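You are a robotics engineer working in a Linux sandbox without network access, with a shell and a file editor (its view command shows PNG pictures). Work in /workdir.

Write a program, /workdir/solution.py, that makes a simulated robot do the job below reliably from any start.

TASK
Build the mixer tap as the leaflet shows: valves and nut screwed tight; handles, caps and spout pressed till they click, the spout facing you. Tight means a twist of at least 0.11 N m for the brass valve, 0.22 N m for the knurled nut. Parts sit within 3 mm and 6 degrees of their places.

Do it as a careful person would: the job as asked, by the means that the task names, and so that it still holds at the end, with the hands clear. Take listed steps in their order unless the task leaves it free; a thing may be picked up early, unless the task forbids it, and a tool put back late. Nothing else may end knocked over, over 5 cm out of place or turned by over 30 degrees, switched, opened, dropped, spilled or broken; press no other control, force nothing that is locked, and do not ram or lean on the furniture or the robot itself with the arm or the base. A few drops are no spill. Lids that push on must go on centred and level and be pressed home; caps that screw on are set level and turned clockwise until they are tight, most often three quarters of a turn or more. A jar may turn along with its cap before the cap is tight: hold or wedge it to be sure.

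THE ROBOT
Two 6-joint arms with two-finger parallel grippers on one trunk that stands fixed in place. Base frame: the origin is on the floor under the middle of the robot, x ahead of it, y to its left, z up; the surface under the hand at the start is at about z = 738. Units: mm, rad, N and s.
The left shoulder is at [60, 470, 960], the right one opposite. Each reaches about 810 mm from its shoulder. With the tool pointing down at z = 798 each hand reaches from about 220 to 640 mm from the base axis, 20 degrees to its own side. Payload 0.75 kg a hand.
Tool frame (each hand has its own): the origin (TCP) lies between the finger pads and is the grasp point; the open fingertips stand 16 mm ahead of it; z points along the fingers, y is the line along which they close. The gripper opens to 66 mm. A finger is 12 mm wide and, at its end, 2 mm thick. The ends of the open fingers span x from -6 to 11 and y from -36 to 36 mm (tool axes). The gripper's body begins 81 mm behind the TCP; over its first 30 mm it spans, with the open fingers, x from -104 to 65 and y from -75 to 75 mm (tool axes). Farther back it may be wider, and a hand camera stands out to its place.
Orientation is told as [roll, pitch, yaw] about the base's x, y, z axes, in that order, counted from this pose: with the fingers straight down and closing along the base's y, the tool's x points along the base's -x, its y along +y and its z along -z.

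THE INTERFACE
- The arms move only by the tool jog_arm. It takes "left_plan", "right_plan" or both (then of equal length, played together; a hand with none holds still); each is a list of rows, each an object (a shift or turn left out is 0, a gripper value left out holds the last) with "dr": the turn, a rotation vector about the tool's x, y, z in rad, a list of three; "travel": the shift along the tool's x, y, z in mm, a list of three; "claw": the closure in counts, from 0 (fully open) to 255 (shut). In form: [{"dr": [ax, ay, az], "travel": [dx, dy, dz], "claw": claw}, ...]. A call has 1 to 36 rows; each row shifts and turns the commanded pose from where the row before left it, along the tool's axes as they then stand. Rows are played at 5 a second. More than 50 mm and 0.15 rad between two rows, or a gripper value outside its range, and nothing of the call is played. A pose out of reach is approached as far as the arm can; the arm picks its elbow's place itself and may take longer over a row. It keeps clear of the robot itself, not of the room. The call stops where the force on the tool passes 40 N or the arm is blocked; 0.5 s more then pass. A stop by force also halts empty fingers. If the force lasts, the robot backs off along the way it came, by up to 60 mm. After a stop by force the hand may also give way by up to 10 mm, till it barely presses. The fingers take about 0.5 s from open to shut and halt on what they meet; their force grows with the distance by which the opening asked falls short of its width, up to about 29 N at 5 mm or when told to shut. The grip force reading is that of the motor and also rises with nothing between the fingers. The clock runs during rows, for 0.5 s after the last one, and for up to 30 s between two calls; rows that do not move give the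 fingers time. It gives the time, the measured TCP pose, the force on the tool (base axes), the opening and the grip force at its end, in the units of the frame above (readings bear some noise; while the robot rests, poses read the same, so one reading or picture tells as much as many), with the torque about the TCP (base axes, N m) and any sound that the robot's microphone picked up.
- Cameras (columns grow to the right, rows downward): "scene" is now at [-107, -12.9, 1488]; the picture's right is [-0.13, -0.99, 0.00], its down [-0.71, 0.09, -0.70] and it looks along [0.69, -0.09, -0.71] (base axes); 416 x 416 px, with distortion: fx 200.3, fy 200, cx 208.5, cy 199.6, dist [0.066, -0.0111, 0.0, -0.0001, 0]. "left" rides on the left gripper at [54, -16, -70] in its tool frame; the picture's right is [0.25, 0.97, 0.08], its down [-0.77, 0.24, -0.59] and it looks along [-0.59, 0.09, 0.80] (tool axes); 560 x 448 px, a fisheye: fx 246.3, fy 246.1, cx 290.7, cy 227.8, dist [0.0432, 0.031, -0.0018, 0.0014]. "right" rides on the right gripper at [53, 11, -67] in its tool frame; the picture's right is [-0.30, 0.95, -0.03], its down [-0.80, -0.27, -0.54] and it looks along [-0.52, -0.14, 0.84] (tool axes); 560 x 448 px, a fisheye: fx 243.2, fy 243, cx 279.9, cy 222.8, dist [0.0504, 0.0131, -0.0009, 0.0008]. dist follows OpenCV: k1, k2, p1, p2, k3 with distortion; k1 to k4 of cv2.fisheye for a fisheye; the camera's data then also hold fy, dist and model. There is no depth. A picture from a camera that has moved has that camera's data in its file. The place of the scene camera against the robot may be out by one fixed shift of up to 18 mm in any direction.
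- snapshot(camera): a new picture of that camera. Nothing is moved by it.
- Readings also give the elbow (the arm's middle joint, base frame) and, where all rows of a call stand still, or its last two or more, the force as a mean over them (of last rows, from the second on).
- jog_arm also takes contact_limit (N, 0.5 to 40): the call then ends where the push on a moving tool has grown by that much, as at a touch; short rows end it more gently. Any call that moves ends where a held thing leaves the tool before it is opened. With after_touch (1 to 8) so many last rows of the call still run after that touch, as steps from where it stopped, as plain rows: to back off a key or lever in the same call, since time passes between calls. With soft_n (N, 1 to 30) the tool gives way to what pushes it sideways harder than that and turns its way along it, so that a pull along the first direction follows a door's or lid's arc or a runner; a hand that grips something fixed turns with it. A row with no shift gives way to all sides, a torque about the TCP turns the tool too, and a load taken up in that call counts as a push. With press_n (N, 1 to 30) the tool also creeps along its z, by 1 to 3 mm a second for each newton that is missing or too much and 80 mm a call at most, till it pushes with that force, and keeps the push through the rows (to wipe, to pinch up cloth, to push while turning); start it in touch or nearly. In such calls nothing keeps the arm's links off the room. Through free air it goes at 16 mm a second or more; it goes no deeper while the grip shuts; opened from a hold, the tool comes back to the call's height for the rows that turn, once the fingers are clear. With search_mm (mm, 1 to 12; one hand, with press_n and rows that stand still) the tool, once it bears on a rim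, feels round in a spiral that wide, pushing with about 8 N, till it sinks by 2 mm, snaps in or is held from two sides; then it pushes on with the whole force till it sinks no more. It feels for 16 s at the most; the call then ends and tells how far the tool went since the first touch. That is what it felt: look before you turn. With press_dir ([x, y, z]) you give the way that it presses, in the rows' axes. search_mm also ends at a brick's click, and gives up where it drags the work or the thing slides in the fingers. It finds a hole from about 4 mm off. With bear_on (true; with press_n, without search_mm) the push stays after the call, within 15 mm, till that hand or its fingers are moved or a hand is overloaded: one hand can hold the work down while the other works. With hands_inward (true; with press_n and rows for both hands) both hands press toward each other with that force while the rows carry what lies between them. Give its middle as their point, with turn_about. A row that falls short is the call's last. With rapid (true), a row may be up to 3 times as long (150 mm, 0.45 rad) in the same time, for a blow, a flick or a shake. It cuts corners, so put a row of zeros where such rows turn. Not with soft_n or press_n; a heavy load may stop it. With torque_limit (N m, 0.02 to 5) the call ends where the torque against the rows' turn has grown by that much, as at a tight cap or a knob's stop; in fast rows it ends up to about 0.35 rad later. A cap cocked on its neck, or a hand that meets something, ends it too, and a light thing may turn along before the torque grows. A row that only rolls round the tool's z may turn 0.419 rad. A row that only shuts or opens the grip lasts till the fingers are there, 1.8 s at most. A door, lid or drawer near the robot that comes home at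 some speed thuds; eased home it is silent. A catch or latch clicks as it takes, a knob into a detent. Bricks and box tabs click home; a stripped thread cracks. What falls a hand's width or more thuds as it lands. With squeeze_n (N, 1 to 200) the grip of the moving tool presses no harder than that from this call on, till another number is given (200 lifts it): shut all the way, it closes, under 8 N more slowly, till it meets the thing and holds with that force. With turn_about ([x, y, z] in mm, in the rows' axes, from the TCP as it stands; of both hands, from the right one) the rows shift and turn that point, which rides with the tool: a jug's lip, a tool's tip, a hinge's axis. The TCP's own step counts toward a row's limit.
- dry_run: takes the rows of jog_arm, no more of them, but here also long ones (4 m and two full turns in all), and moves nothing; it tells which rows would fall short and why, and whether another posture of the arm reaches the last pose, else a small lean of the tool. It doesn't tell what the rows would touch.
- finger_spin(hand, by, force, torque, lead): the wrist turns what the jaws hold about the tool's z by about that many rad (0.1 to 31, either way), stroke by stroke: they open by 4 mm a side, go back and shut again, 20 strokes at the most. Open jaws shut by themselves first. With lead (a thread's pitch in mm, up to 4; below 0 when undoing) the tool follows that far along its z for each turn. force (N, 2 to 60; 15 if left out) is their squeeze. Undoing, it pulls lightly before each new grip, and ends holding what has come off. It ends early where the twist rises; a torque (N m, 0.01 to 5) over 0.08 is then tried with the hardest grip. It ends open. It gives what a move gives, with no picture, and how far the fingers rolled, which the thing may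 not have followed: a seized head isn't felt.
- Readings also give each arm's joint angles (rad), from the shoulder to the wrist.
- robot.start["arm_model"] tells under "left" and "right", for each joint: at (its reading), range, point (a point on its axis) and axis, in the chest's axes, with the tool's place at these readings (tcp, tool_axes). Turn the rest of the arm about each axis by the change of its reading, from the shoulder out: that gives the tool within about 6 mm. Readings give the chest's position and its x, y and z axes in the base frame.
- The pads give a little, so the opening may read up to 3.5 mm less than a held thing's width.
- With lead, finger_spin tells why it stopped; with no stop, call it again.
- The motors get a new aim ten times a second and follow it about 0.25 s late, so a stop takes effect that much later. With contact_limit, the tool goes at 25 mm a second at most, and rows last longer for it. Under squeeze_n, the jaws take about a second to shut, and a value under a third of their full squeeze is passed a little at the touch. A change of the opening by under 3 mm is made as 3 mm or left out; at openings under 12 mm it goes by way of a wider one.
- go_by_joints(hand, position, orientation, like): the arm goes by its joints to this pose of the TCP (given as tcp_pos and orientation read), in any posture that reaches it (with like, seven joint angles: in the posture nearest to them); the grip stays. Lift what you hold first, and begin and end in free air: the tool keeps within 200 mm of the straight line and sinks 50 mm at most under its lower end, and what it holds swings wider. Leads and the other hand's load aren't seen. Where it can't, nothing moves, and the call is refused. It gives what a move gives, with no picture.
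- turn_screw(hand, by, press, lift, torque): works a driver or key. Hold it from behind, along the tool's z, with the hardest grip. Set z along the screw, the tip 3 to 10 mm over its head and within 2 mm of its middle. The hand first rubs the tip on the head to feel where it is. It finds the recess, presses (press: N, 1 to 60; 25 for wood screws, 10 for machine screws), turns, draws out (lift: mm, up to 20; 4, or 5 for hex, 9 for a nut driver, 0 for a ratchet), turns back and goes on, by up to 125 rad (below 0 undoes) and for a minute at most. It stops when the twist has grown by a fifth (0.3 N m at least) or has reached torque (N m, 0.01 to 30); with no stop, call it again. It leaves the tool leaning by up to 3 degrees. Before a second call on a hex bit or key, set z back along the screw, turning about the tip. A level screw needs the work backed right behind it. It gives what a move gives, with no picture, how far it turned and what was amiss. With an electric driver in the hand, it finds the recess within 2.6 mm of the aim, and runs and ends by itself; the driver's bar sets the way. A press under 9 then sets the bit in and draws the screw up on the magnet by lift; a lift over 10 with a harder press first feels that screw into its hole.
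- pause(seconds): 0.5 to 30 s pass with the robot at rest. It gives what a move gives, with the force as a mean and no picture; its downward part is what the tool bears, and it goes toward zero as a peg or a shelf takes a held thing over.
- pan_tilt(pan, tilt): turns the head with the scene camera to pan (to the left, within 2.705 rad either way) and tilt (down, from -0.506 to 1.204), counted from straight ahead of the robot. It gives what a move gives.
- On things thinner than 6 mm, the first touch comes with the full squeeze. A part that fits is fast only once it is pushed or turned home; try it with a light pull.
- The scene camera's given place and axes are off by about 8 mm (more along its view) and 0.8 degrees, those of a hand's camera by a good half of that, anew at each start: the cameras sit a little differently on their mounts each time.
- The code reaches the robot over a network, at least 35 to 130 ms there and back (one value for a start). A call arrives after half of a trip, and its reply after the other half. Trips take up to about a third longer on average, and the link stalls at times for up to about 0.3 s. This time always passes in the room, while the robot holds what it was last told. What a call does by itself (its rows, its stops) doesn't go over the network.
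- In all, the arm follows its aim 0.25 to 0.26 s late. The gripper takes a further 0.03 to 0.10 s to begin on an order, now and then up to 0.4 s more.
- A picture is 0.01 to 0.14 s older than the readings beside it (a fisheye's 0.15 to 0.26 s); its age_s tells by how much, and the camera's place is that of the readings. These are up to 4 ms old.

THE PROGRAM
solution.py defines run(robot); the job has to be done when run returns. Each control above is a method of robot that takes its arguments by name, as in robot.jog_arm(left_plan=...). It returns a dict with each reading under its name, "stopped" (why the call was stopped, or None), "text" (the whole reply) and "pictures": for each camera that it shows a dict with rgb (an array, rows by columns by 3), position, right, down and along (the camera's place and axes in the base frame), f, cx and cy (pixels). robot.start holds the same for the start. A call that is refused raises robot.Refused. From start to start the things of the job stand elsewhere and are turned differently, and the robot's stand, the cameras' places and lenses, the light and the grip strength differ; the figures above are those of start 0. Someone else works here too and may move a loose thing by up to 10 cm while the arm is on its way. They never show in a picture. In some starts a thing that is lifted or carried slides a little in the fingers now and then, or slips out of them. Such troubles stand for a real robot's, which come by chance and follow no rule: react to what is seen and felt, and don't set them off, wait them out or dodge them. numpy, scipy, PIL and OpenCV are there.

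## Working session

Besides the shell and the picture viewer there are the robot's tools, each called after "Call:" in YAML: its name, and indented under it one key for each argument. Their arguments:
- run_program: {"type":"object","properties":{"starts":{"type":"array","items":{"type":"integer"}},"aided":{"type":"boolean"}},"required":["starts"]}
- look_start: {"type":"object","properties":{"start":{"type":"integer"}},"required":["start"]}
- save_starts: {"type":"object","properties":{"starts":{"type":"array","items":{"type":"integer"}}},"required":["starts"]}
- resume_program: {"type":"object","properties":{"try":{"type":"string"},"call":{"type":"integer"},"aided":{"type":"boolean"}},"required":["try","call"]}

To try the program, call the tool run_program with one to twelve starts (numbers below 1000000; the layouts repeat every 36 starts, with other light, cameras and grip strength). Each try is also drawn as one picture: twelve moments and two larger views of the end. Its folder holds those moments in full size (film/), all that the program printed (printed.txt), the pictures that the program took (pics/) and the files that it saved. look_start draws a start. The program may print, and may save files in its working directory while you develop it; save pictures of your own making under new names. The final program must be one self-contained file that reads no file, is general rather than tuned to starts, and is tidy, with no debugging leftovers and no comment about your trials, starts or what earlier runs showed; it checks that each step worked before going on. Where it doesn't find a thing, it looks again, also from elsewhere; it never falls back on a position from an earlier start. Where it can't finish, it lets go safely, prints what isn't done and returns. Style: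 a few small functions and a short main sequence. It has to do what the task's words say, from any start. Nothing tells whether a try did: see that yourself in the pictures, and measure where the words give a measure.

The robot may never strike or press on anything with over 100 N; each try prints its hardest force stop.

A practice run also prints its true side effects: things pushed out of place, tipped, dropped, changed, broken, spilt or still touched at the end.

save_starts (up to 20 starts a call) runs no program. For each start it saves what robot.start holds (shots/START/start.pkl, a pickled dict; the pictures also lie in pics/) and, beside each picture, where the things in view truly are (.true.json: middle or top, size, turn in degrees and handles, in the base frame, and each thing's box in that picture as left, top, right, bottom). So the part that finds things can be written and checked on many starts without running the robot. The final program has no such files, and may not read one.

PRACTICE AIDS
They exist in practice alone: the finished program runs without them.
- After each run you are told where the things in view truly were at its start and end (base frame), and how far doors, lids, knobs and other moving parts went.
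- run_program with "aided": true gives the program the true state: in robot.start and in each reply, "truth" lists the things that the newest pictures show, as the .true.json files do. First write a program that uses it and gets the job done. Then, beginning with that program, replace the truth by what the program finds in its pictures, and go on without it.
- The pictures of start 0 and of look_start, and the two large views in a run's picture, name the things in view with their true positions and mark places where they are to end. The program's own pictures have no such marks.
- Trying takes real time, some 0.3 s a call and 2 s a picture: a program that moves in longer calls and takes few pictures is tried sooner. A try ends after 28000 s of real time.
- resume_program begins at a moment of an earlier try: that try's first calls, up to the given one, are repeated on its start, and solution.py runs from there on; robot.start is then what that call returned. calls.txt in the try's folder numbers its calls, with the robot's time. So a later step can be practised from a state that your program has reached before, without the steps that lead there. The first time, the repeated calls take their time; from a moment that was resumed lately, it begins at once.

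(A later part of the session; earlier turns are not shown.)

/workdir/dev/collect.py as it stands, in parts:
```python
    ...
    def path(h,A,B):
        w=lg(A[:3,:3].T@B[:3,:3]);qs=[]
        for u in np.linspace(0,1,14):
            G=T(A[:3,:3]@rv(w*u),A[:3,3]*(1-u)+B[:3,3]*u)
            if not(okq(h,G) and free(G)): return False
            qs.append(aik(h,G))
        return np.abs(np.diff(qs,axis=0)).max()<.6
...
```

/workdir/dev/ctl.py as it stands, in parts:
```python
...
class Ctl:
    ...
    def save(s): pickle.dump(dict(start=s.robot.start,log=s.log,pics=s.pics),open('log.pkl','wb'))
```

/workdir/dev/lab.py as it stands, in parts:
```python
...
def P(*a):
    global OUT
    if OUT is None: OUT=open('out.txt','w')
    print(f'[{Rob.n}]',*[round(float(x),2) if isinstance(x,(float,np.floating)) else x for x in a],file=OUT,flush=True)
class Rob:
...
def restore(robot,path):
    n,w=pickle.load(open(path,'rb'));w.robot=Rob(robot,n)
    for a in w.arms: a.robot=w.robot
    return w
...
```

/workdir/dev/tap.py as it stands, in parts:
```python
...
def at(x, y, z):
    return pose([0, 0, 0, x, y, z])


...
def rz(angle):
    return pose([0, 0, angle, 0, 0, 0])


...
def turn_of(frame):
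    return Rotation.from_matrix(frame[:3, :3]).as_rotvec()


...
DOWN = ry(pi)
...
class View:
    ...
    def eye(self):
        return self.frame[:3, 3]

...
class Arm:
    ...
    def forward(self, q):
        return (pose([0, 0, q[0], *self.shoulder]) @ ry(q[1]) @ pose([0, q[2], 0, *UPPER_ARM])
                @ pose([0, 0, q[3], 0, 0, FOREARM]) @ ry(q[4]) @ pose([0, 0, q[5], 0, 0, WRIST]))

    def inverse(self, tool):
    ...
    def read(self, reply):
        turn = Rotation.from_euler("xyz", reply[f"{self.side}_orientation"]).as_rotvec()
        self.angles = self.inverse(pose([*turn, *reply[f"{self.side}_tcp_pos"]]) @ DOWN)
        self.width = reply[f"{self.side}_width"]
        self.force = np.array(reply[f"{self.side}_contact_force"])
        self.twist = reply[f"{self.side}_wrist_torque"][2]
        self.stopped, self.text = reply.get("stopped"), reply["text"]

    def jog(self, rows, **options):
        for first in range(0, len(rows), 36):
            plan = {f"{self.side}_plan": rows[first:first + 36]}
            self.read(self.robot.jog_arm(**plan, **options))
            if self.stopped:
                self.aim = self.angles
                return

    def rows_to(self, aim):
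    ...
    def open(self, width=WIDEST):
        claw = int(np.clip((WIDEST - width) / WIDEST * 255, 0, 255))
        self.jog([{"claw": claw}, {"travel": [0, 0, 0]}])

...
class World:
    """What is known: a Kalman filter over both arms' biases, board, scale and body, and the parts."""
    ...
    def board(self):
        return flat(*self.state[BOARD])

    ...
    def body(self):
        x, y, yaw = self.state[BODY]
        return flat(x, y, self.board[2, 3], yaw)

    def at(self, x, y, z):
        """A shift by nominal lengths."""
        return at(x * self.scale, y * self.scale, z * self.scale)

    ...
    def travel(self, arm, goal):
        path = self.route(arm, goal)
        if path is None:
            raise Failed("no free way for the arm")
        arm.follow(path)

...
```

```bash
cd /workdir && tail -5 solution.py | cut -c1-200 && ls runs | tail -3
```

```text
    arm.follow([arm.joints],free=False);arm.open();arm.move(arm.tool@at(0,0,-50))
    for p in w.parts:
        if p.kind=='valve' and p.seat is not None: p.seat[2,3]=51*w.scale
    w.look(arm);KINDS['cover'].entry=21
    put(w,'cover',-80);put(w,'bush',0);press(w,arm,'bush',0,93,24);put(w,'nut',0);screw(w,arm,'nut',0,78+13,.4);put(w,'handle',-80);put(w,'cap',-80);put(w,'spout',0)
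011_start25
012_start25
013_start25
```

Call:
resume_program:
  try: "011_start25"
  call: 235
  aided: true

```text
start 25: the program ran to its end; ended at 942 s after 322 calls; force stops 0; side effects: tap nut was turned back after it was tightened; picture: runs/014_start25/film.png
truly, at the start (base frame, mm): tap body middle [393.0, -7.0, 786.0], turned -83.0 degrees; trim ring middle [349.0, 163.0, 756.0], turned 130.0 degrees; valve cover middle [535.0, 326.0, 757.0], turned -127.0 degrees; trim ring middle [320.0, -210.0, 756.0], turned -93.0 degrees; valve cover middle [476.0, -188.0, 757.0], turned 169.0 degrees; nylon bush middle [476.0, 394.0, 746.0], turned 31.0 degrees; brass valve middle [300.0, 162.0, 754.0], turned 160.0 degrees; cross handle middle [482.0, 226.0, 756.0], turned 163.0 degrees; red cap middle [348.0, 245.0, 758.0], turned -93.0 degrees; brass valve middle [555.0, -196.0, 755.0], turned -78.0 degrees; cross handle middle [540.0, -289.0, 756.0], turned -142.0 degrees; blue cap middle [316.0, -289.0, 758.0], turned -93.0 degrees; knurled nut middle [508.0, 32.0, 756.0], turned -36.0 degrees; curved spout middle [375.0, -367.0, 837.0], turned -93.0 degrees; tap parts board middle [426.0, -27.0, 753.0], turned -93.0 degrees; tap leaflet middle [758.0, -88.0, 864.0], turned -107.0 degrees
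truly, at the end (base frame, mm): tap body middle [400.0, -10.0, 786.0], turned -83.0 degrees; trim ring middle [391.0, 69.0, 799.0], turned 120.0 degrees; valve cover middle [391.0, 69.0, 817.0], turned -161.0 degrees; trim ring middle [411.0, -89.0, 799.0], turned -83.0 degrees; valve cover middle [482.0, -194.0, 757.0], turned 168.0 degrees; brass valve middle [390.0, 69.0, 822.0], turned 128.0 degrees; cross handle middle [498.0, 224.0, 756.0], turned -180.0 degrees; red cap middle [390.0, 69.0, 859.0], turned -114.0 degrees; brass valve middle [561.0, -203.0, 755.0], turned -78.0 degrees; cross handle middle [545.0, -296.0, 756.0], turned -143.0 degrees; blue cap middle [320.0, -292.0, 758.0], turned -94.0 degrees; knurled nut middle [400.0, -10.0, 832.0], turned 97.0 degrees; curved spout middle [337.0, -37.0, 908.0], turned -69.0 degrees; tap parts board middle [434.0, -33.0, 753.0], turned -94.0 degrees; tap leaflet middle [758.0, -88.0, 864.0], turned -107.0 degrees
```

```bash
cd /workdir && sed 's/ body\[.*//' $(ls -d runs/* | tail -1)/out.txt | cut -c1-210
```

```text
[236] 0.18
[237] 0.21
[238] 0.24
[239] 0.38
[243] == cover -80 0.0 left
[243] lean 0.0
[262] width 35.4 36.8 hold [-0.4  1.3 -0.5  0.3  0.2  0.2]
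[264] look 0.71 hold 0.62 [ 0.3 -0.9  1.2 -2.4 -1.4  0.2] err [-3.4  2.8 57.  -2.8 -0.9  0.7] [-77.7   4.8 116.9] yaw-74.0 tilt1
[269] settled [-0.4  1.1 28.5  0.   0.2 -0.1]
[270] look 0.72 hold 0.63 [ 0.4 -0.7  1.2 -1.9 -1.9  0.3] err [-0.2  1.  27.9  0.5 -0.3 -0.1] [-79.2   1.   87.7] yaw-74.0 tilt2
[272] settled [ 0.4  0.1 24.5 -0.1  0.1  0.1]
[272] STATE cover-80over t 438.7
[273] helix [ 1.6 -1.2 22.2  0.2  0.1  0. ] [ 1.5 -1.1 -2.2] [-80.7  -1.9  81.6] yaw-74.0 tilt2
[274] helix [ 2.3 -1.3 22.2  0.1  0.1  0.1] [-2.3  3.7 -2.4] [-80.8  -2.9  81.6] yaw-74.0 tilt2
[275] helix [ 0.7 -0.2 18.8  0.5  0.2  0.2] [ 6.4 -6.4 -0.1] [-80.5  -0.9  78.6] yaw-74.0 tilt3
[276] down 14 [ 0.4  0.2 15.7  0.1  0.1  0. ] [-5.3  6.3 -0.9] [-79.4  -0.   75.6] yaw-74.0 tilt2
[277] down 0 [ 0.3  1.1  3.1  0.4  0.1 -0.2] [ 1.3 -1.3  2.7] [-79.4  -0.   62.5] yaw-74.0 tilt3
[278] push 3 [ 0.5  0.   0.6  0.2  0.1 -0.2] [ 0.8 -0.3  1.2] [-80.4   0.1  60.5] yaw-74.0 tilt2
[279] STATE cover-80in t 450.1
[283] released [-80.4   0.1  59.5] yaw-75.0 tilt0
[283] STATE cover-80 t 454.4
[283] == bush 0 0.81 left
[283] lean 0.0
[297] width 29.7 31.82 hold [ 0.2 -0.1 -0.5  0.2  0.1  0.2]
[299] look 0.72 hold 0.57 [-0.1  0.3  0.9  0.2  0.1  0.2] err [ 3.4 -0.4 55.8  0.7 -1.1  0.7] [  1.6   3.9 120.9] yaw76.0 tilt1
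[304] settled [-0.5 -0.8 29.5 -0.2  0.  -0.1]
[305] look 0.68 hold 0.62 [-0.2  0.4  1.2 -0.   0.2  0.2] err [-0.3 -1.1 29.6 -0.4  0.1 -0.1] [ 1.  -0.1 94.7] yaw75.0 tilt1
[310] settled [-0.5  0.5 22.7  0.2  0.1 -0.2]
[310] STATE bush0over t 491.2
[311] helix [ 2.2 -3.  19.3 -0.2  0.  -0.2] [-8.  10.6 -0.7] [ 3.3  1.6 84.7] yaw75.0 tilt1
[312] helix [ 2.1 -1.4 19.2 -0.1 -0.1  0.1] [-2.5  1.2  2.5] [ 1.3  1.9 84.7] yaw75.0 tilt1
[313] helix [ 0.5 -0.4 17.3  0.2  0.1  0. ] [-11.3  14.9   1.2] [ 0.1  1.  82.6] yaw75.0 tilt1
[314] down 13 [ 0.7 -0.5 17.4  0.1 -0.  -0. ] [ 4.4 -7.6  4.3] [ 0.1  1.  82.6] yaw75.0 tilt1
[315] down 0 [ 4.2 -4.7 17.5 -1.2 -0.9  0. ] [ 0.4  0.  21.3] [ 2.3  1.7 80.6] yaw76.0 tilt10
[316] push 3 [ 4.  -4.6 17.6 -1.  -0.7 -0.1] [-11.2  13.3   9.6] [ 3.3  1.6 80.6] yaw76.0 tilt11
[317] STATE bush0in t 502.8
[321] released [ 2.3  1.7 74.6] yaw76.0 tilt13
[321] STATE bush0 t 507.4
[326] touch [ -1.8   0.  -15.    0.   -0.4   0.1] [-5.7  6.6  7.6] [ 2.3  1.7 73.6] yaw76.0 tilt14
[327] press 0 [ -2.4   0.6 -14.7   0.1  -0.9  -0.1] [ 0.1 -1.5 21.5] [ 2.3  1.7 73.6] yaw76.0 tilt14
[328] press 4 [ -2.3   0.5 -14.5   0.   -0.9  -0.1] [-7.6 11.7 21.5] [ 2.3  1.7 73.6] yaw76.0 tilt14
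[329] press 8 [ -2.    0.4 -14.3  -0.1  -1.   -0.1] [-6.3  9.1 22.8] [ 2.3  1.7 73.6] yaw76.0 tilt13
[330] press 12 [ -1.9   0.6 -13.7   0.2  -1.   -0.2] [-6.3 10.1 29.8] [ 2.3  1.7 73.6] yaw76.0 tilt12
[331] press 16 [ 2.5  1.   0.9  0.   1.  -0.3] [-4.3  6.8 26.9] [ 0.   0.  64.5] yaw75.0 tilt0
[332] press 20 [ 2.5  1.   0.8  0.   1.  -0.3] [-4.1  4.8 24.7] [ 0.   0.  64.5] yaw75.0 tilt0
[335] STATE bush0pressed t 524.5
[335] == nut 0 1.59 left
[335] lean 15.0
[350] width 40.2 42.36 hold [ 0.4 -0.4  1.2 -0.  -0.1 -0.3]
[352] look 0.74 hold 0.61 [-0.2  0.6  2.6  0.3 -0.1 -0.4] err [-1.2 -1.4 40.   1.4  0.5  0.2] [  0.9  -1.1 117.9] yaw76.0 tilt2
[355] settled [ 0.2  0.  22.9 -0.1  0.   0.3]
[356] look 0.71 hold 0.59 [-0.4  0.7  2.8  0.5  0.1 -0.5] err [ 0.2  0.  22.8  0.1  0.1  0.2] [  0.1   1.  100.8] yaw76.0 tilt1
[361] settled [-1.1  0.5 18.1  0.1  0.  -0. ]
[361] STATE nut0over t 560.2
[362] helix [-0.3  0.8 14.2  0.2  0.2 -0.3] [-3.5  5.4 -0.2] [-0.9  1.1 92.7] yaw75.0 tilt1
[363] helix [-0.3  0.6 12.1 -0.1  0.2 -0.4] [-5.4  7.6 -0.6] [-1.   0.1 90.7] yaw75.0 tilt1
[364] helix [ 0.3  0.4 11.4  0.   0.  -0.5] [-5.1  7.7 -1. ] [-0.9  1.1 89.7] yaw75.0 tilt1
[365] down 8 [ 1.2 -0.1  8.7 -0.1  0.   0.1] [ 1.2 -1.6  1.5] [ 0.3  2.  86.7] yaw76.0 tilt1
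[366] down 0 [ 1.1 -0.9  4.1 -0.2 -0.1  0. ] [-0.6 -0.2 10.7] [ 1.1  0.9 81.6] yaw76.0 tilt2
[367] push 3 [ 1.  -1.   3.7 -0.2 -0.1  0. ] [-2.5  2.8  8. ] [ 1.1  0.9 80.6] yaw76.0 tilt3
[368] STATE nut0in t 571.0
[372] released [ 0.   0.  77.6] yaw76.0 tilt0
[372] STATE nut0 t 575.5
[386] turn 5.03 [ -1.4   2.9   0.4  -0.1  -0.6 -71.6] 41.4 0.05 [-5.7  7.4 -5. ] [-0.   0.  76.6] yaw148.0 tilt0
[389]    >> jog_arm left hand out of reach, approached as far as the arm can: row 5 (row 5: joint 6 at its end (1 is at the shoulder); short by 1.0 mm and 0.087 rad)
[396]    >> jog_arm left hand out of reach, approached as far as the arm can: row 11 (row 11: joint 6 at its end (1 is at the shoulder); short by 1.0 mm and 0.14 rad)
[397]    >> jog_arm left hand out of reach, approached as far as the arm can: row 1 (row 1: joint 6 at its end (1 is at the shoulder); short by 1.0 mm and 0.14 rad)
[397] turn 0.03 [ -1.8   1.7   3.8  -0.7  -0.3 -41.8] 41.4 0.04 [-1.3  4.4  8.1] [-0.   0.  76.6] yaw146.0 tilt0
[398]    >> jog_arm left hand out of reach, approached as far as the arm can: row 1 (row 1: joint 6 at its end (1 is at the shoulder); short by 1.0 mm and 0.14 rad)
[400]    >> jog_arm left hand out of reach, approached as far as the arm can: row 1 (row 1: joint 6 at its end (1 is at the shoulder); short by 9.0 mm and 0.122 rad)
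[407]    >> jog_arm left hand out of reach, approached as far as the arm can: row 11 (row 11: joint 6 at its end (1 is at the shoulder); short by 1.0 mm and 0.14 rad)
[408]    >> jog_arm left hand out of reach, approached as far as the arm can: row 1 (row 1: joint 6 at its end (1 is at the shoulder); short by 1.0 mm and 0.14 rad)
[408] turn 0.03 [ -6.2   6.4  21.3  -1.7  -1.6 -42.3] 37.8 0.02 [1.4 2.  2. ] [-0.   0.  76.6] yaw139.0 tilt0
[409]    >> jog_arm left hand out of reach, approached as far as the arm can: row 1 (row 1: joint 6 at its end (1 is at the shoulder); short by 1.0 mm and 0.14 rad)
[411]    >> jog_arm left hand out of reach, approached as far as the arm can: row 1 (row 1: joint 6 at its end (1 is at the shoulder); short by 18.0 mm and 0.122 rad)
[418]    >> jog_arm stopped in row 6 (left hand): the torque grew by the amount asked; the commanded pose is now the measured one
[418] turn -0.5 [-11.3  35.7  30.7  -3.9  -7.1 -71.4] 9.6 0.27 [-11.   10.2  10.9] [-0.   0.  76.6] yaw158.0 tilt0
[419] more 2.57 0.0 0.23 [-13.5  13.4   5.9] [-0.   0.  76.6] yaw170.0 tilt0
[420] more 2.61 0.0 0.28 [-13.2  12.2   6.5] [-0.   0.  76.6] yaw172.0 tilt0
[421] more 2.65 0.0 0.21 [-15.3  16.8   4.3] [-0.   0.  76.6] yaw175.0 tilt0
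[422] more 2.7 0.0 0.12 [-8.8  5.1  6.9] [-0.   0.  76.6] yaw180.0 tilt0
[423] more 2.73 0.0 0.17 [-10.1   8.4   5.3] [-0.   0.  76.6] yaw183.0 tilt0
[424] more 2.77 0.0 0.32 [-13.8  15.6   3. ] [-0.   0.  76.6] yaw182.0 tilt0
[425] more 2.8 0.0 0.33 [-15.3  18.9   2.5] [ 0.   0.  76.6] yaw181.0 tilt0
[426] more 2.84 0.0 0.44 [-11.9  13.6   9.9] [ 0.   0.  76.6] yaw181.0 tilt0
[430] STATE nut0tight t 756.1
[430] == handle -80 0.04 left
[430] lean 0.0
[449] width 0.0 23.87 hold [ 11.1 -10.3  -8.3  -0.6  -2.7  -0.3]
[451] look 0.64 hold 0.12 [10.3 -9.6 -7.9  0.2 -2.   0.6] err [-3.2  1.6 55.1  1.5  2.1  1.3] [-222.1  125.8    0. ] yaw-97.0 tilt0
[456] settled [-0.9 -0.3 22.9  0.   0.1  0.2]
[457] look 0.65 hold 0.14 [10.4 -9.6 -8.   0.2 -2.1 -0.2] err [-0.6 -0.5 22.2  0.   0.1 -0.6] [-222.1  125.8    0. ] yaw-97.0 tilt0
[460] settled [-0.3 -0.  17.6 -0.1 -0.  -0.1]
[460] STATE handle-80over t 806.3
[461] helix [ 1.9 -1.6 14.1  0.1 -0.2 -0.1] [ 6.7 -8.   0.6] [-222.1  125.8    0. ] yaw-97.0 tilt0
[462] helix [-0.2 -1.4 13.6 -0.  -0.1 -0.2] [ 6.2 -7.  -0.1] [-222.1  125.8    0. ] yaw-97.0 tilt0
[463] helix [-0.8 -1.5 11.2 -0.  -0.1  0.2] [ 6.  -7.8 -0.1] [-222.1  125.8    0. ] yaw-97.0 tilt0
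[464] down 8 [-0.1 -2.3  5.  -0.3 -0.2  0.1] [-2.4  3.5  0. ] [-222.1  125.8    0. ] yaw-97.0 tilt0
[465] down 0 [-0.7 -0.2 -0.6 -0.2 -0.1  0.1] [ 1.2 -0.9  3. ] [-222.1  125.8    0. ] yaw-97.0 tilt0
[466] push 4 [ 0.  -1.5 -6.7 -0.6 -0.4  0.1] [-0.8  0.5  1.6] [-222.1  125.8    0. ] yaw-97.0 tilt0
[467] push 8 [-0.  -1.6 -7.1 -0.6 -0.4  0.1] [ 0.1  0.5 13.7] [-222.1  125.8    0. ] yaw-97.0 tilt0
[468] push 12 [-0.1 -1.7 -7.2 -0.7 -0.4  0.1] [ 4.3 -5.2 18.6] [-222.1  125.8    0. ] yaw-97.0 tilt0
[469] push 16 [-0.3 -1.7 -7.5 -0.7 -0.4  0.1] [ 6.7 -7.5 28.1] [-222.1  125.8    0. ] yaw-97.0 tilt0
[470] push 20 [-0.2 -1.7 -7.6 -0.6 -0.4  0.1] [ 5.  -4.9 30. ] [-222.1  125.8    0. ] yaw-97.0 tilt0
[471] STATE handle-80in t 822.3
[475] released [-222.1  125.8    0. ] yaw-97.0 tilt0
[475] STATE handle-80 t 826.8
[475] == cap -80 2.25 left
[475] lean 0.0
[487] width 19.5 20.45 hold [0.  0.1 0.5 0.2 0.1 0.1]
[489] look 0.68 hold 0.7 [-0.4 -0.6 -0.   0.6 -0.1  0.1] err [-0.  -2.2 35.5  0.9  0.2 -0.3] [-81.5  -2.2 145.1] yaw-31.0 tilt1
[494] settled [-0.9 -0.1 12.8  0.2 -0.   0.1]
[495] look 0.69 hold 0.65 [-0.6 -0.8  0.3  0.8  0.   0.1] err [-1.1 -0.3 13.   0.4  0.1  0.1] [-81.2  -0.2 121.9] yaw-30.0 tilt0
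[500] settled [-1.2 -0.5  8.3 -0.2  0.3 -0.2]
[500] STATE cap-80over t 860.9
[501] helix [ 0.7 -1.5  4.6  0.1  0.1  0. ] [-3.9  6.  -0.5] [-80.5  -2.3 112.9] yaw-31.0 tilt1
[502] helix [ 0.5 -1.2  3.8  0.  -0.  -0. ] [-6.3  8.  -0.9] [-80.4  -1.3 112.9] yaw-31.0 tilt1
[503] helix [ 2.2  0.3  3.1  0.2  0.1 -0.1] [-6.2  7.4 -0.1] [-78.4  -1.5 111.9] yaw-31.0 tilt1
[504] down 0 [ 2.6  2.2  2.   0.4 -0.  -0.1] [ 0.7 -1.4  2.4] [-77.1   0.3 110.9] yaw-31.0 tilt1
[505] down 0 [ 0.6  0.1  0.7  0.4 -0.  -0.1] [ 5.9 -6.8  0.4] [-80.2  -0.3 109.8] yaw-31.0 tilt1
[506] push 4 [ 0.5 -0.3  0.7  0.3  0.  -0.1] [ 2.4 -2.7  0. ] [-80.2  -0.3 109.8] yaw-31.0 tilt1
[507] push 8 [-0.1 -0.9  0.4  0.2 -0.  -0.1] [ 3.5 -4.   9.7] [-80.4  -1.3 109.8] yaw-31.0 tilt1
[508] push 12 [-0.2 -0.8  0.   0.3  0.  -0.1] [ 6.5 -7.7 22.6] [-80.4  -1.3 108.8] yaw-31.0 tilt1
[509]    >> jog_arm heard: snap
[509] push 16 [ 0.1 -0.4 -0.9  0.5 -0.1 -0. ] [ 3.8 -5.2 20.9] [-80.2  -0.3 108.8] yaw-31.0 tilt0
[510] push 20 [ 0.1 -0.4 -1.1  0.5 -0.  -0. ] [ 5.9 -7.3 28.8] [-80.2  -0.3 108.8] yaw-31.0 tilt0
[511] STATE cap-80in t 877.0
[515] released [-80.2  -0.3 108.8] yaw-30.0 tilt0
[515] STATE cap-80 t 881.6
[515] == spout 0 1.61 right
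[515] lean 15.0
[529] width 17.7 18.87 hold [ 0.2 -0.8  0.4 -0.2 -0.1  0.1]
[531] look 0.7 hold 0.52 [ 0.8  1.2  1.5  0.8 -0.1  0.5] err [ 0.3  8.1 59.   2.3 -0.3 -0.3] [ -1.2 -42.5 129. ] yaw-1.0 tilt1
[536] settled [-0.4 -0.9 33.3 -0.2  0.  -0. ]
[537] look 0.69 hold 0.55 [0.9 1.3 1.  0.3 0.2 0.7] err [ 0.  -0.4 32.7 -0.7  0.3  0.1] [ -0.8 -47.6 102.8] yaw-1.0 tilt3
[542] settled [-0.3 -0.4 29.9 -0.1 -0.1  0.1]
[542] STATE spout0over t 919.5
[543] helix [-1.   0.8 29.7  0.5  0.7  0.1] [ 5.9 10.1  2.5] [ -0.9 -48.6  99.8] yaw-1.0 tilt2
[544] helix [-1.2  0.7 29.7  0.4  0.6  0.2] [ 6.3 10.   2.1] [ -1.9 -48.5  99.8] yaw-1.0 tilt2
[545] helix [-1.9  1.8 29.6  0.6  0.8  0.2] [6.1 9.7 2.8] [ -1.8 -47.5  99.8] yaw0.0 tilt2
[546] down 18 [-1.8  3.8 29.7  1.   0.8 -0. ] [-1.9 -3.5  7.8] [ -1.6 -46.5  99.8] yaw-1.0 tilt2
[547] down 0 [-3.5 13.1 28.8  2.8  2.  -0.3] [ 3.6  1.2 18.8] [ -1.  -41.5  98.8] yaw0.0 tilt5
[548] push 4 [-2.7 12.7 28.7  2.7  1.8 -0.3] [-3.2 -6.5  4.6] [ -0.  -41.6  98.8] yaw0.0 tilt5
[549] push 8 [-1.2 15.  28.1  3.   1.8 -0.4] [ 5.5  4.6 17.9] [  1.1 -40.7  98.8] yaw0.0 tilt6
[550] push 12 [ 1.3 16.1 27.7  3.3  1.5 -0.6] [ 5.6  5.6 23.5] [  2.2 -39.9  97.8] yaw0.0 tilt7
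[551] push 16 [ 1.3 16.2 27.7  3.3  1.5 -0.6] [ 1.2  0.9 24.7] [  2.2 -39.9  97.8] yaw0.0 tilt7
[552] push 20 [ 1.7 16.2 27.7  3.3  1.5 -0.7] [ 3.5  4.3 32.9] [  2.2 -39.9  97.8] yaw0.0 tilt7
[553] STATE spout0in t 937.7
[557] released [ 19.3 -66.3  57.4] yaw14.0 tilt17
[557] STATE spout0 t 942.4
```

```bash
cd /workdir
cat > solution.py <<'EOF'
import sys;sys.path.insert(0,'/workdir/dev')
from lab import *
def run(robot):
    w=restore(robot,'/workdir/runs/009_start25/state_survey.pkl');arm=w.arms[0]
    G=w.body@w.at(-80,0,150)@DOWN;w.travel(arm,G);L=[];Z={'travel':[0,0,0]}
    def rec(tag,rows):
        arm.jog(rows);L.append(np.r_[tag,arm.aim,arm.angles,arm.force,Rob.last['left_wrist_torque']])
    for i in range(6): rec(0,[Z]*3)
    for i in range(10): rec(1,[{'travel':[0,0,.01*(-1)**i]},Z,Z])
    for i in range(10): rec(2,[{'travel':[0,0,-10]}]*3+[{'travel':[0,0,5]}]*6+[Z]*3)
    for i in range(10): rec(3,[{'travel':[0,0,-15]}]*2+[{'travel':[0,0,5]}]*4+[{'travel':[0,0,.5]}]*20+[Z]*3)
    for i in range(10): rec(4,[{'travel':[0,0,1*(-1)**i]},Z,Z])
    for i in range(6): rec(5,[{'claw':100*(i%2)},Z,Z])
    np.save('L.npy',L)
EOF
```

```text
(no output)
```

Call:
resume_program:
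  try: "009_start25"
  call: 43

```text
start 25: the program ran to its end; ended at 204 s after 53 calls; force stops 0; side effects: none; picture: runs/015_start25/film.png
truly, at the start (base frame, mm): tap body middle [393.0, -7.0, 786.0], turned -83.0 degrees; trim ring middle [349.0, 163.0, 756.0], turned 130.0 degrees; valve cover middle [535.0, 326.0, 757.0], turned -127.0 degrees; trim ring middle [320.0, -210.0, 756.0], turned -93.0 degrees; valve cover middle [476.0, -188.0, 757.0], turned 169.0 degrees; nylon bush middle [476.0, 394.0, 746.0], turned 31.0 degrees; brass valve middle [300.0, 162.0, 754.0], turned 160.0 degrees; cross handle middle [482.0, 226.0, 756.0], turned 163.0 degrees; red cap middle [348.0, 245.0, 758.0], turned -93.0 degrees; brass valve middle [555.0, -196.0, 755.0], turned -78.0 degrees; cross handle middle [540.0, -289.0, 756.0], turned -142.0 degrees; blue cap middle [316.0, -289.0, 758.0], turned -93.0 degrees; knurled nut middle [508.0, 32.0, 756.0], turned -36.0 degrees; curved spout middle [375.0, -367.0, 837.0], turned -93.0 degrees; tap parts board middle [426.0, -27.0, 753.0], turned -93.0 degrees; tap leaflet middle [758.0, -88.0, 864.0], turned -107.0 degrees
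truly, at the end (base frame, mm): tap body middle [393.0, -7.0, 786.0], turned -83.0 degrees; trim ring middle [349.0, 163.0, 756.0], turned 130.0 degrees; valve cover middle [535.0, 326.0, 757.0], turned -127.0 degrees; trim ring middle [320.0, -210.0, 756.0], turned -93.0 degrees; valve cover middle [476.0, -188.0, 757.0], turned 169.0 degrees; nylon bush middle [476.0, 394.0, 746.0], turned 31.0 degrees; brass valve middle [300.0, 162.0, 754.0], turned 160.0 degrees; cross handle middle [482.0, 226.0, 756.0], turned 163.0 degrees; red cap middle [348.0, 245.0, 758.0], turned -93.0 degrees; brass valve middle [555.0, -196.0, 755.0], turned -78.0 degrees; cross handle middle [540.0, -289.0, 756.0], turned -142.0 degrees; blue cap middle [316.0, -289.0, 758.0], turned -93.0 degrees; knurled nut middle [508.0, 32.0, 756.0], turned -36.0 degrees; curved spout middle [375.0, -367.0, 837.0], turned -93.0 degrees; tap parts board middle [426.0, -27.0, 753.0], turned -93.0 degrees; tap leaflet middle [758.0, -88.0, 864.0], turned -107.0 degrees
```

```bash
cd /workdir && cat > tmp/r1.py <<'EOF'
import sys;sys.path.insert(0,'/workdir/dev')
from see import *
L=np.load(sorted(glob.glob('runs/*/L.npy'))[-1]);n,w=pickle.load(open('runs/009_start25/state_survey.pkl','rb'));a=w.arms[0]
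np.set_printoptions(precision=1)
for l in L:
    aim,q,F,T=l[1:7],l[7:13],l[13:16],l[16:19];M=a.forward(q)
    J=np.array([np.r_[(a.forward(q+d)-M)[:3,3]/1000,turn_of(a.forward(q+d)@inv(M))]/1e-5 for d in 1e-5*np.eye(6)])
    print(int(l[0]),(q-aim)*1000,rz(-q[0])[:3,:3]@(M-a.forward(aim))[:3,3],'cmd-aim',((q-aim)*1000+J@np.r_[F,T]/.17)[:3])
EOF
python tmp/r1.py
```

```text
0 [  8.7   2.4 -23.2  -5.6  21.   10.7] [2.2 3.4 5.5] cmd-aim [ 12.1   5.3 -12.2]
0 [  8.7   2.4 -23.2  -5.6  21.   10.7] [2.2 3.4 5.5] cmd-aim [ 10.    6.4 -11.8]
0 [  8.7   2.4 -23.2  -5.6  21.   10.7] [2.2 3.4 5.5] cmd-aim [ 10.3   4.1 -13.4]
0 [  8.7   2.4 -23.2  -5.6  21.   10.7] [2.2 3.4 5.5] cmd-aim [10.1 10.  -9.2]
0 [  8.7   2.4 -23.2  -5.6  21.   10.7] [2.2 3.4 5.5] cmd-aim [  8.5   5.  -11.7]
0 [  8.7   2.4 -23.2  -5.6  21.   10.7] [2.2 3.4 5.5] cmd-aim [  9.8   4.6 -13.1]
1 [  8.7   2.4 -23.2  -5.6  21.   10.7] [2.2 3.4 5.5] cmd-aim [  9.2   6.3 -13. ]
1 [  8.7   2.4 -23.2  -5.6  21.   10.7] [2.2 3.4 5.5] cmd-aim [ 9.9  7.7 -9.9]
1 [  8.6   2.7 -23.6  -5.6  21.2  10.6] [2.3 3.3 5.5] cmd-aim [  6.2   5.  -14.3]
1 [  8.6   2.7 -23.6  -5.6  21.2  10.6] [2.3 3.3 5.5] cmd-aim [ 8.   9.6 -9.8]
1 [  8.6   2.7 -23.6  -5.6  21.2  10.6] [2.3 3.3 5.5] cmd-aim [ 10.    4.7 -13.4]
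1 [  8.6   2.7 -23.6  -5.6  21.2  10.6] [2.3 3.3 5.5] cmd-aim [ 10.2   7.9 -13.8]
1 [  8.6   2.7 -23.6  -5.6  21.2  10.6] [2.3 3.3 5.5] cmd-aim [  7.8   5.9 -13.7]
1 [  8.6   2.7 -23.6  -5.6  21.2  10.6] [2.3 3.3 5.5] cmd-aim [  7.5   6.4 -12.8]
1 [  8.6   2.7 -23.6  -5.6  21.2  10.6] [2.3 3.3 5.5] cmd-aim [  6.3   8.5 -11.1]
1 [  8.6   2.7 -23.6  -5.6  21.2  10.6] [2.3 3.3 5.5] cmd-aim [  8.8   7.7 -12.3]
2 [  4.3   3.4 -27.9  -4.4  26.6   9.9] [2.3 1.3 6.4] cmd-aim [  6.8  -3.7 -38.2]
2 [  2.2   2.1 -24.8  -4.7  20.3   7.9] [2.8 0.2 6.2] cmd-aim [  1.9  -6.6 -36. ]
2 [  2.5   2.7 -33.2  -5.4  24.8   8.2] [4.1 0.2 8.3] cmd-aim [  2.7  -2.8 -40. ]
2 [  1.7   2.5 -28.1  -4.7  23.    7.3] [ 3.1 -0.1  6.9] cmd-aim [  5.3  -5.6 -38.5]
2 [  1.4   2.6 -31.9  -4.6  26.8   6.9] [ 3.4 -0.2  8. ] cmd-aim [ -0.7  -4.6 -41.1]
2 [  1.    1.6 -30.6  -3.4  24.5   6.1] [ 3.6 -0.2  8.1] cmd-aim [  1.8  -4.8 -37.9]
2 [  1.7   2.3 -28.4  -4.7  23.5   7.3] [ 3.1 -0.1  7.1] cmd-aim [  2.1  -6.3 -38.3]
2 [  2.2   1.6 -25.7  -4.7  21.6   7.8] [2.8 0.2 6.7] cmd-aim [  2.6  -7.  -37.4]
2 [  2.    2.5 -22.2  -5.5  19.9   8. ] [ 2.1 -0.   5.2] cmd-aim [  2.   -4.1 -31.7]
2 [  1.6   1.6 -26.1  -4.7  22.    7.3] [ 2.8 -0.1  6.8] cmd-aim [  1.8  -5.  -35.1]
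3 [  0.9   2.1 -27.6  -3.9  20.2   6.3] [ 3.6 -0.3  7. ] cmd-aim [ -1.5  -4.6 -32.5]
3 [  0.7   2.5 -29.8  -4.1  25.5   5.1] [ 3.1 -0.4  7.4] cmd-aim [ -0.7  -0.3 -30. ]
3 [  0.8   1.5 -32.3  -3.7  21.9   6. ] [ 4.6 -0.4  8.7] cmd-aim [ -1.5  -6.9 -39.6]
3 [  0.7   3.  -36.5  -3.3  29.    4.7] [ 4.2 -0.3  9.1] cmd-aim [ -0.5  -3.9 -44.6]
3 [  1.4   2.8 -29.6  -4.7  24.2   7. ] [ 3.3 -0.2  7.2] cmd-aim [  3.6  -3.8 -35.8]
3 [  1.2   2.3 -27.7  -4.7  22.8   6.9] [ 3.1 -0.3  6.9] cmd-aim [  3.4  -2.8 -35. ]
3 [  0.4   2.2 -29.9  -3.4  23.2   5.6] [ 3.6 -0.5  7.6] cmd-aim [ -0.5  -2.5 -36.5]
3 [  0.5   1.4 -26.7  -3.4  20.9   5.8] [ 3.2 -0.4  7.1] cmd-aim [  1.7  -3.6 -34.3]
3 [  0.7   2.3 -29.4  -3.4  22.6   5.9] [ 3.6 -0.3  7.4] cmd-aim [ -0.5  -2.6 -33.6]
3 [  1.2   2.1 -26.6  -4.1  22.8   6.7] [ 2.8 -0.2  6.7] cmd-aim [  2.1  -2.4 -32. ]
4 [  1.1   3.6 -26.8  -4.2  21.5   6.7] [ 3.  -0.2  6. ] cmd-aim [  1.9  -4.4 -36.7]
4 [  1.1   3.6 -26.8  -4.2  21.5   6.7] [ 3.  -0.2  6. ] cmd-aim [  0.9  -1.8 -32.4]
4 [  1.1   3.6 -26.8  -4.2  21.5   6.7] [ 3.  -0.2  6. ] cmd-aim [  0.7   0.3 -31.4]
4 [  1.1   3.6 -26.8  -4.2  21.5   6.7] [ 3.  -0.2  6. ] cmd-aim [  1.2   1.9 -29. ]
4 [  1.1   3.6 -26.8  -4.2  21.5   6.7] [ 3.  -0.2  6. ] cmd-aim [  4.8   1.5 -25.9]
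4 [  1.1   3.6 -26.8  -4.2  21.5   6.7] [ 3.  -0.2  6. ] cmd-aim [ -1.8   1.2 -26. ]
4 [  1.1   3.6 -26.8  -4.2  21.5   6.7] [ 3.  -0.2  6. ] cmd-aim [  1.5   0.2 -28. ]
4 [  1.1   3.6 -26.8  -4.2  21.5   6.7] [ 3.  -0.2  6. ] cmd-aim [  3.7   5.2 -19.8]
4 [  1.1   3.6 -26.8  -4.2  21.5   6.7] [ 3.  -0.2  6. ] cmd-aim [  0.4   1.3 -26.8]
4 [  1.1   3.6 -26.8  -4.2  21.5   6.7] [ 3.  -0.2  6. ] cmd-aim [  0.6   6.  -19. ]
5 [  1.1   3.6 -26.8  -4.2  21.5   6.7] [ 3.  -0.2  6. ] cmd-aim [  0.6   4.7 -19.2]
5 [  1.3   2.8 -25.5  -0.9  20.3   5.9] [2.9 0.5 6. ] cmd-aim [  1.7  -1.  -25.6]
5 [  1.1   2.1 -24.2  -5.2  18.7   7. ] [ 2.9 -0.5  6. ] cmd-aim [  1.    0.2 -22.5]
5 [  1.    2.8 -25.6  -0.9  20.4   5.6] [2.9 0.3 6. ] cmd-aim [ -0.    1.1 -23.1]
5 [  0.9   1.5 -23.1  -1.   17.    3.6] [3.  0.3 6. ] cmd-aim [  2.1  -2.2 -23.5]
5 [  1.4   3.2 -25.7  -2.5  17.5   4.5] [3.5 0.2 5.9] cmd-aim [  4.2  -2.6 -33.2]
```

```bash
cd /workdir
cat > solution.py <<'EOF'
import sys;sys.path.insert(0,'/workdir/dev')
from lab import *
def run(robot):
    w=World(Rob(robot));arm=w.arms[0];L=[];Z={'travel':[0,0,0]}
    def rec(tag,rows):
        arm.jog(rows);L.append(np.r_[tag,arm.aim,arm.angles,arm.force,Rob.last['left_wrist_torque']])
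    for k,p in enumerate(([290,470,1010],[400,200,930],[420,60,930])):
        r=w.robot.go_by_joints(hand='left',position=p,orientation=[0,0,0]);arm.read(r);P(r['t'],r['left_tcp_pos'],r['left_orientation']);arm.aim=q=arm.inverse(at(*p)@DOWN);rec(0,[Z])
        for s in (1,-1,1,-1):
            for d in (np.array([1,-1,1,1,1,1]),np.array([1,1,-1,-1,1,-1])*[1,.7,1,1,1,1]):
                rec(k+1,sum([arm.rows_to(q+s*d*u) for u in (.04,.08,.08,.06,.04,.03,.02,.01,.005,0)],[])+[Z,Z])
    np.save('L.npy',L)
EOF
```

```text
(no output)
```

Call:
run_program:
  starts: [25]

```text
start 25: the program ran to its end; ended at 78 s after 30 calls; force stops 0; side effects: none; picture: runs/016_start25/film.png
truly, at the start (base frame, mm): tap body middle [393.0, -7.0, 786.0], turned -83.0 degrees; trim ring middle [349.0, 163.0, 756.0], turned 130.0 degrees; valve cover middle [535.0, 326.0, 757.0], turned -127.0 degrees; trim ring middle [320.0, -210.0, 756.0], turned -93.0 degrees; valve cover middle [476.0, -188.0, 757.0], turned 169.0 degrees; nylon bush middle [476.0, 394.0, 746.0], turned 31.0 degrees; brass valve middle [300.0, 162.0, 754.0], turned 160.0 degrees; cross handle middle [482.0, 226.0, 756.0], turned 163.0 degrees; red cap middle [348.0, 245.0, 758.0], turned -93.0 degrees; brass valve middle [555.0, -196.0, 755.0], turned -78.0 degrees; cross handle middle [540.0, -289.0, 756.0], turned -142.0 degrees; blue cap middle [316.0, -289.0, 758.0], turned -93.0 degrees; knurled nut middle [508.0, 32.0, 756.0], turned -36.0 degrees; curved spout middle [375.0, -367.0, 837.0], turned -93.0 degrees; tap parts board middle [426.0, -27.0, 753.0], turned -93.0 degrees; tap leaflet middle [758.0, -88.0, 864.0], turned -107.0 degrees
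truly, at the end (base frame, mm): tap body middle [393.0, -7.0, 786.0], turned -83.0 degrees; trim ring middle [349.0, 163.0, 756.0], turned 130.0 degrees; valve cover middle [535.0, 326.0, 757.0], turned -127.0 degrees; trim ring middle [320.0, -210.0, 756.0], turned -93.0 degrees; valve cover middle [476.0, -188.0, 757.0], turned 169.0 degrees; nylon bush middle [476.0, 394.0, 746.0], turned 31.0 degrees; brass valve middle [300.0, 162.0, 754.0], turned 160.0 degrees; cross handle middle [482.0, 226.0, 756.0], turned 163.0 degrees; red cap middle [348.0, 245.0, 758.0], turned -93.0 degrees; brass valve middle [555.0, -196.0, 755.0], turned -78.0 degrees; cross handle middle [540.0, -289.0, 756.0], turned -142.0 degrees; blue cap middle [316.0, -289.0, 758.0], turned -93.0 degrees; knurled nut middle [508.0, 32.0, 756.0], turned -36.0 degrees; curved spout middle [375.0, -367.0, 837.0], turned -93.0 degrees; tap parts board middle [426.0, -27.0, 753.0], turned -93.0 degrees; tap leaflet middle [758.0, -88.0, 864.0], turned -107.0 degrees
```

```bash
cd /workdir && cat $(ls -d runs/* | tail -1)/out.txt | cut -c1-300; python tmp/r1.py
```

```text
[1] 1.8 [291.5, 468.8, 1006.7] [-0.002, 0.017, 0.0]
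[11] 27.9 [396.2, 205.7, 924.3] [0.014, 0.017, -0.002]
[21] 53.9 [418.8, 63.8, 921.2] [0.016, 0.012, -0.003]
0 [-0.4 17.6  1.2 -2.  -1.8 -0.1] [ 0.9 -0.5 -4.4] cmd-aim [-0.9 16.4 -7.9]
1 [ 1.3  0.6 11.1  4.1  7.2  0.7] [-4.2  1.1 -3.4] cmd-aim [ 2.1  3.  20.9]
1 [ 2.7 23.4 -5.4 -3.2  6.  -5.8] [ 1.3 -0.  -3.8] cmd-aim [  3.2  23.  -14.3]
1 [ 3.  22.7 -3.3 -3.1 -3.5 -0.5] [ 2.6  0.1 -4.3] cmd-aim [  3.1  20.9 -14.9]
1 [-7.  -3.  16.9  2.  -6.9 -2.4] [-3.  -1.2 -4.3] cmd-aim [-8.6 -0.  25.9]
1 [-3.5 -1.3 15.3  1.9  3.  -5.8] [-4.5 -0.4 -4.2] cmd-aim [-3.8  0.5 25.4]
1 [ 3.6 21.9 -3.2 -3.2  4.3 -5.9] [ 1.   0.2 -4.1] cmd-aim [  4.7  20.3 -13.3]
1 [-3.  25.4 -4.1 -4.1 -8.3 -3.2] [ 3.9 -1.5 -4.7] cmd-aim [ -2.6  25.3 -13.7]
1 [-6.2 -0.5 15.3  2.  -4.8  0.5] [-2.9 -1.  -4.4] cmd-aim [-6.6  1.7 27.7]
0 [ 2.9  2.9 16.3  0.5  2.9  2.9] [-5.5  1.4 -5.8] cmd-aim [ 3.7  6.  29. ]
2 [ 2.9  8.8  6.9 -0.5 10.7  3.2] [-4.5  1.2 -5.7] cmd-aim [ 1.9 12.6 19.9]
2 [ 1.4 37.6  3.6 -0.9 -3.4 -5.9] [ -1.9   0.4 -17.3] cmd-aim [ 2.4 36.1 -9. ]
2 [-4.2 36.3  1.7 -2.  -2.2 -7.2] [ -1.5  -2.2 -16.2] cmd-aim [-3.9 37.2 -5.2]
2 [-1.6  3.6 16.1 -1.7 -3.2  2.1] [-4.3 -1.  -6.1] cmd-aim [-2.5  7.3 28.6]
2 [ 2.4  2.2 18.3  1.1  0.7  2.1] [-5.7  1.2 -6.1] cmd-aim [-0.4  3.9 29.3]
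2 [ 4.2 40.1 -3.9 -3.7  3.3 -3.2] [ -1.    1.1 -16.3] cmd-aim [  4.9  39.4 -15.7]
2 [-4.4 41.6 -4.6 -2.3 -5.4 -3.4] [  0.9  -2.4 -16.8] cmd-aim [ -5.   42.1 -15.7]
2 [-4.1  7.6  6.4  3.4  1.3  1.8] [-2.4 -1.2 -5.1] cmd-aim [-2.9  9.1 15.2]
0 [ 2.4  6.9 15.3  1.7 -2.3  5.4] [-3.1  1.6 -8.3] cmd-aim [ 1.8 14.3 33.5]
3 [ 4.  13.6  3.6 -1.9 12.5  2.3] [-3.7  1.8 -8.4] cmd-aim [ 5.7 22.9 21.4]
3 [ 3.4 43.1 10.6 -4.5 -5.8  0.3] [ -3.    0.9 -26.6] cmd-aim [ 3.8 38.6 -5.7]
3 [-2.8 45.6  5.5 -6.  -4.8 -1.8] [ -2.2  -2.7 -26.5] cmd-aim [-3.3 42.5 -9.1]
3 [-2.8 10.4  8.9 -1.  -2.3  4.3] [-1.8 -1.8 -8.3] cmd-aim [-4.8 20.2 27.5]
3 [ 0.7 10.8  7.6  2.8  3.1 -1.3] [-2.6  1.  -8.1] cmd-aim [ 3.5 10.1 10.7]
3 [  3.8  55.7 -11.6  -2.3   9.6  -4.4] [ -1.8   1.6 -26.9] cmd-aim [  5.4  49.6 -29.1]
3 [-4.3 42.2 10.9 -1.1 -8.5 -7.7] [ -2.5  -2.6 -26.2] cmd-aim [-6.7 35.6 -6.2]
3 [-1.4 11.3  7.9  0.3 -0.8  5.7] [-1.9 -0.7 -8.5] cmd-aim [-2.7 20.8 26.3]
```

```bash
cd /workdir
cat > solution.py <<'EOF'
import sys;sys.path.insert(0,'/workdir/dev')
from lab import *
def run(robot):
    w=World(Rob(robot));arm=w.arms[0];L=[];Z={'travel':[0,0,0]}
    def go(tag,M):
        r=w.robot.go_by_joints(hand='left',position=list(M[:3,3]),orientation=list(Rotation.from_matrix((M@DOWN)[:3,:3]).as_euler('xyz')));arm.read(r);arm.aim=arm.inverse(M)
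        if tag: arm.jog([Z]);L.append(np.r_[tag,arm.aim,arm.angles,arm.force,Rob.last['left_wrist_torque']])
    for i in range(10):
        go(0,at(385,75,930)@DOWN);go(1,at(385,75,900)@DOWN)
    q=arm.aim
    for i in range(14): go(2,arm.forward(q+np.r_[.001*i,0,0,0,0,0]))
    for i in range(14): go(3,arm.forward(q+np.r_[.013,0,0,0,-.002*i,0]))
    np.save('L.npy',L)
EOF
```

```text
(no output)
```

Call:
run_program:
  starts: [25]
  aided: true

```text
start 25: the program ran to its end; ended at 67 s after 86 calls; force stops 0; side effects: none; picture: runs/017_start25/film.png
truly, at the start (base frame, mm): tap body middle [393.0, -7.0, 786.0], turned -83.0 degrees; trim ring middle [349.0, 163.0, 756.0], turned 130.0 degrees; valve cover middle [535.0, 326.0, 757.0], turned -127.0 degrees; trim ring middle [320.0, -210.0, 756.0], turned -93.0 degrees; valve cover middle [476.0, -188.0, 757.0], turned 169.0 degrees; nylon bush middle [476.0, 394.0, 746.0], turned 31.0 degrees; brass valve middle [300.0, 162.0, 754.0], turned 160.0 degrees; cross handle middle [482.0, 226.0, 756.0], turned 163.0 degrees; red cap middle [348.0, 245.0, 758.0], turned -93.0 degrees; brass valve middle [555.0, -196.0, 755.0], turned -78.0 degrees; cross handle middle [540.0, -289.0, 756.0], turned -142.0 degrees; blue cap middle [316.0, -289.0, 758.0], turned -93.0 degrees; knurled nut middle [508.0, 32.0, 756.0], turned -36.0 degrees; curved spout middle [375.0, -367.0, 837.0], turned -93.0 degrees; tap parts board middle [426.0, -27.0, 753.0], turned -93.0 degrees; tap leaflet middle [758.0, -88.0, 864.0], turned -107.0 degrees
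truly, at the end (base frame, mm): tap body middle [393.0, -7.0, 786.0], turned -83.0 degrees; trim ring middle [349.0, 163.0, 756.0], turned 130.0 degrees; valve cover middle [535.0, 326.0, 757.0], turned -127.0 degrees; trim ring middle [320.0, -210.0, 756.0], turned -93.0 degrees; valve cover middle [476.0, -188.0, 757.0], turned 169.0 degrees; nylon bush middle [476.0, 394.0, 746.0], turned 31.0 degrees; brass valve middle [300.0, 162.0, 754.0], turned 160.0 degrees; cross handle middle [482.0, 226.0, 756.0], turned 163.0 degrees; red cap middle [348.0, 245.0, 758.0], turned -93.0 degrees; brass valve middle [555.0, -196.0, 755.0], turned -78.0 degrees; cross handle middle [540.0, -289.0, 756.0], turned -142.0 degrees; blue cap middle [316.0, -289.0, 758.0], turned -93.0 degrees; knurled nut middle [508.0, 32.0, 756.0], turned -36.0 degrees; curved spout middle [375.0, -367.0, 837.0], turned -93.0 degrees; tap parts board middle [426.0, -27.0, 753.0], turned -93.0 degrees; tap leaflet middle [758.0, -88.0, 864.0], turned -107.0 degrees
```

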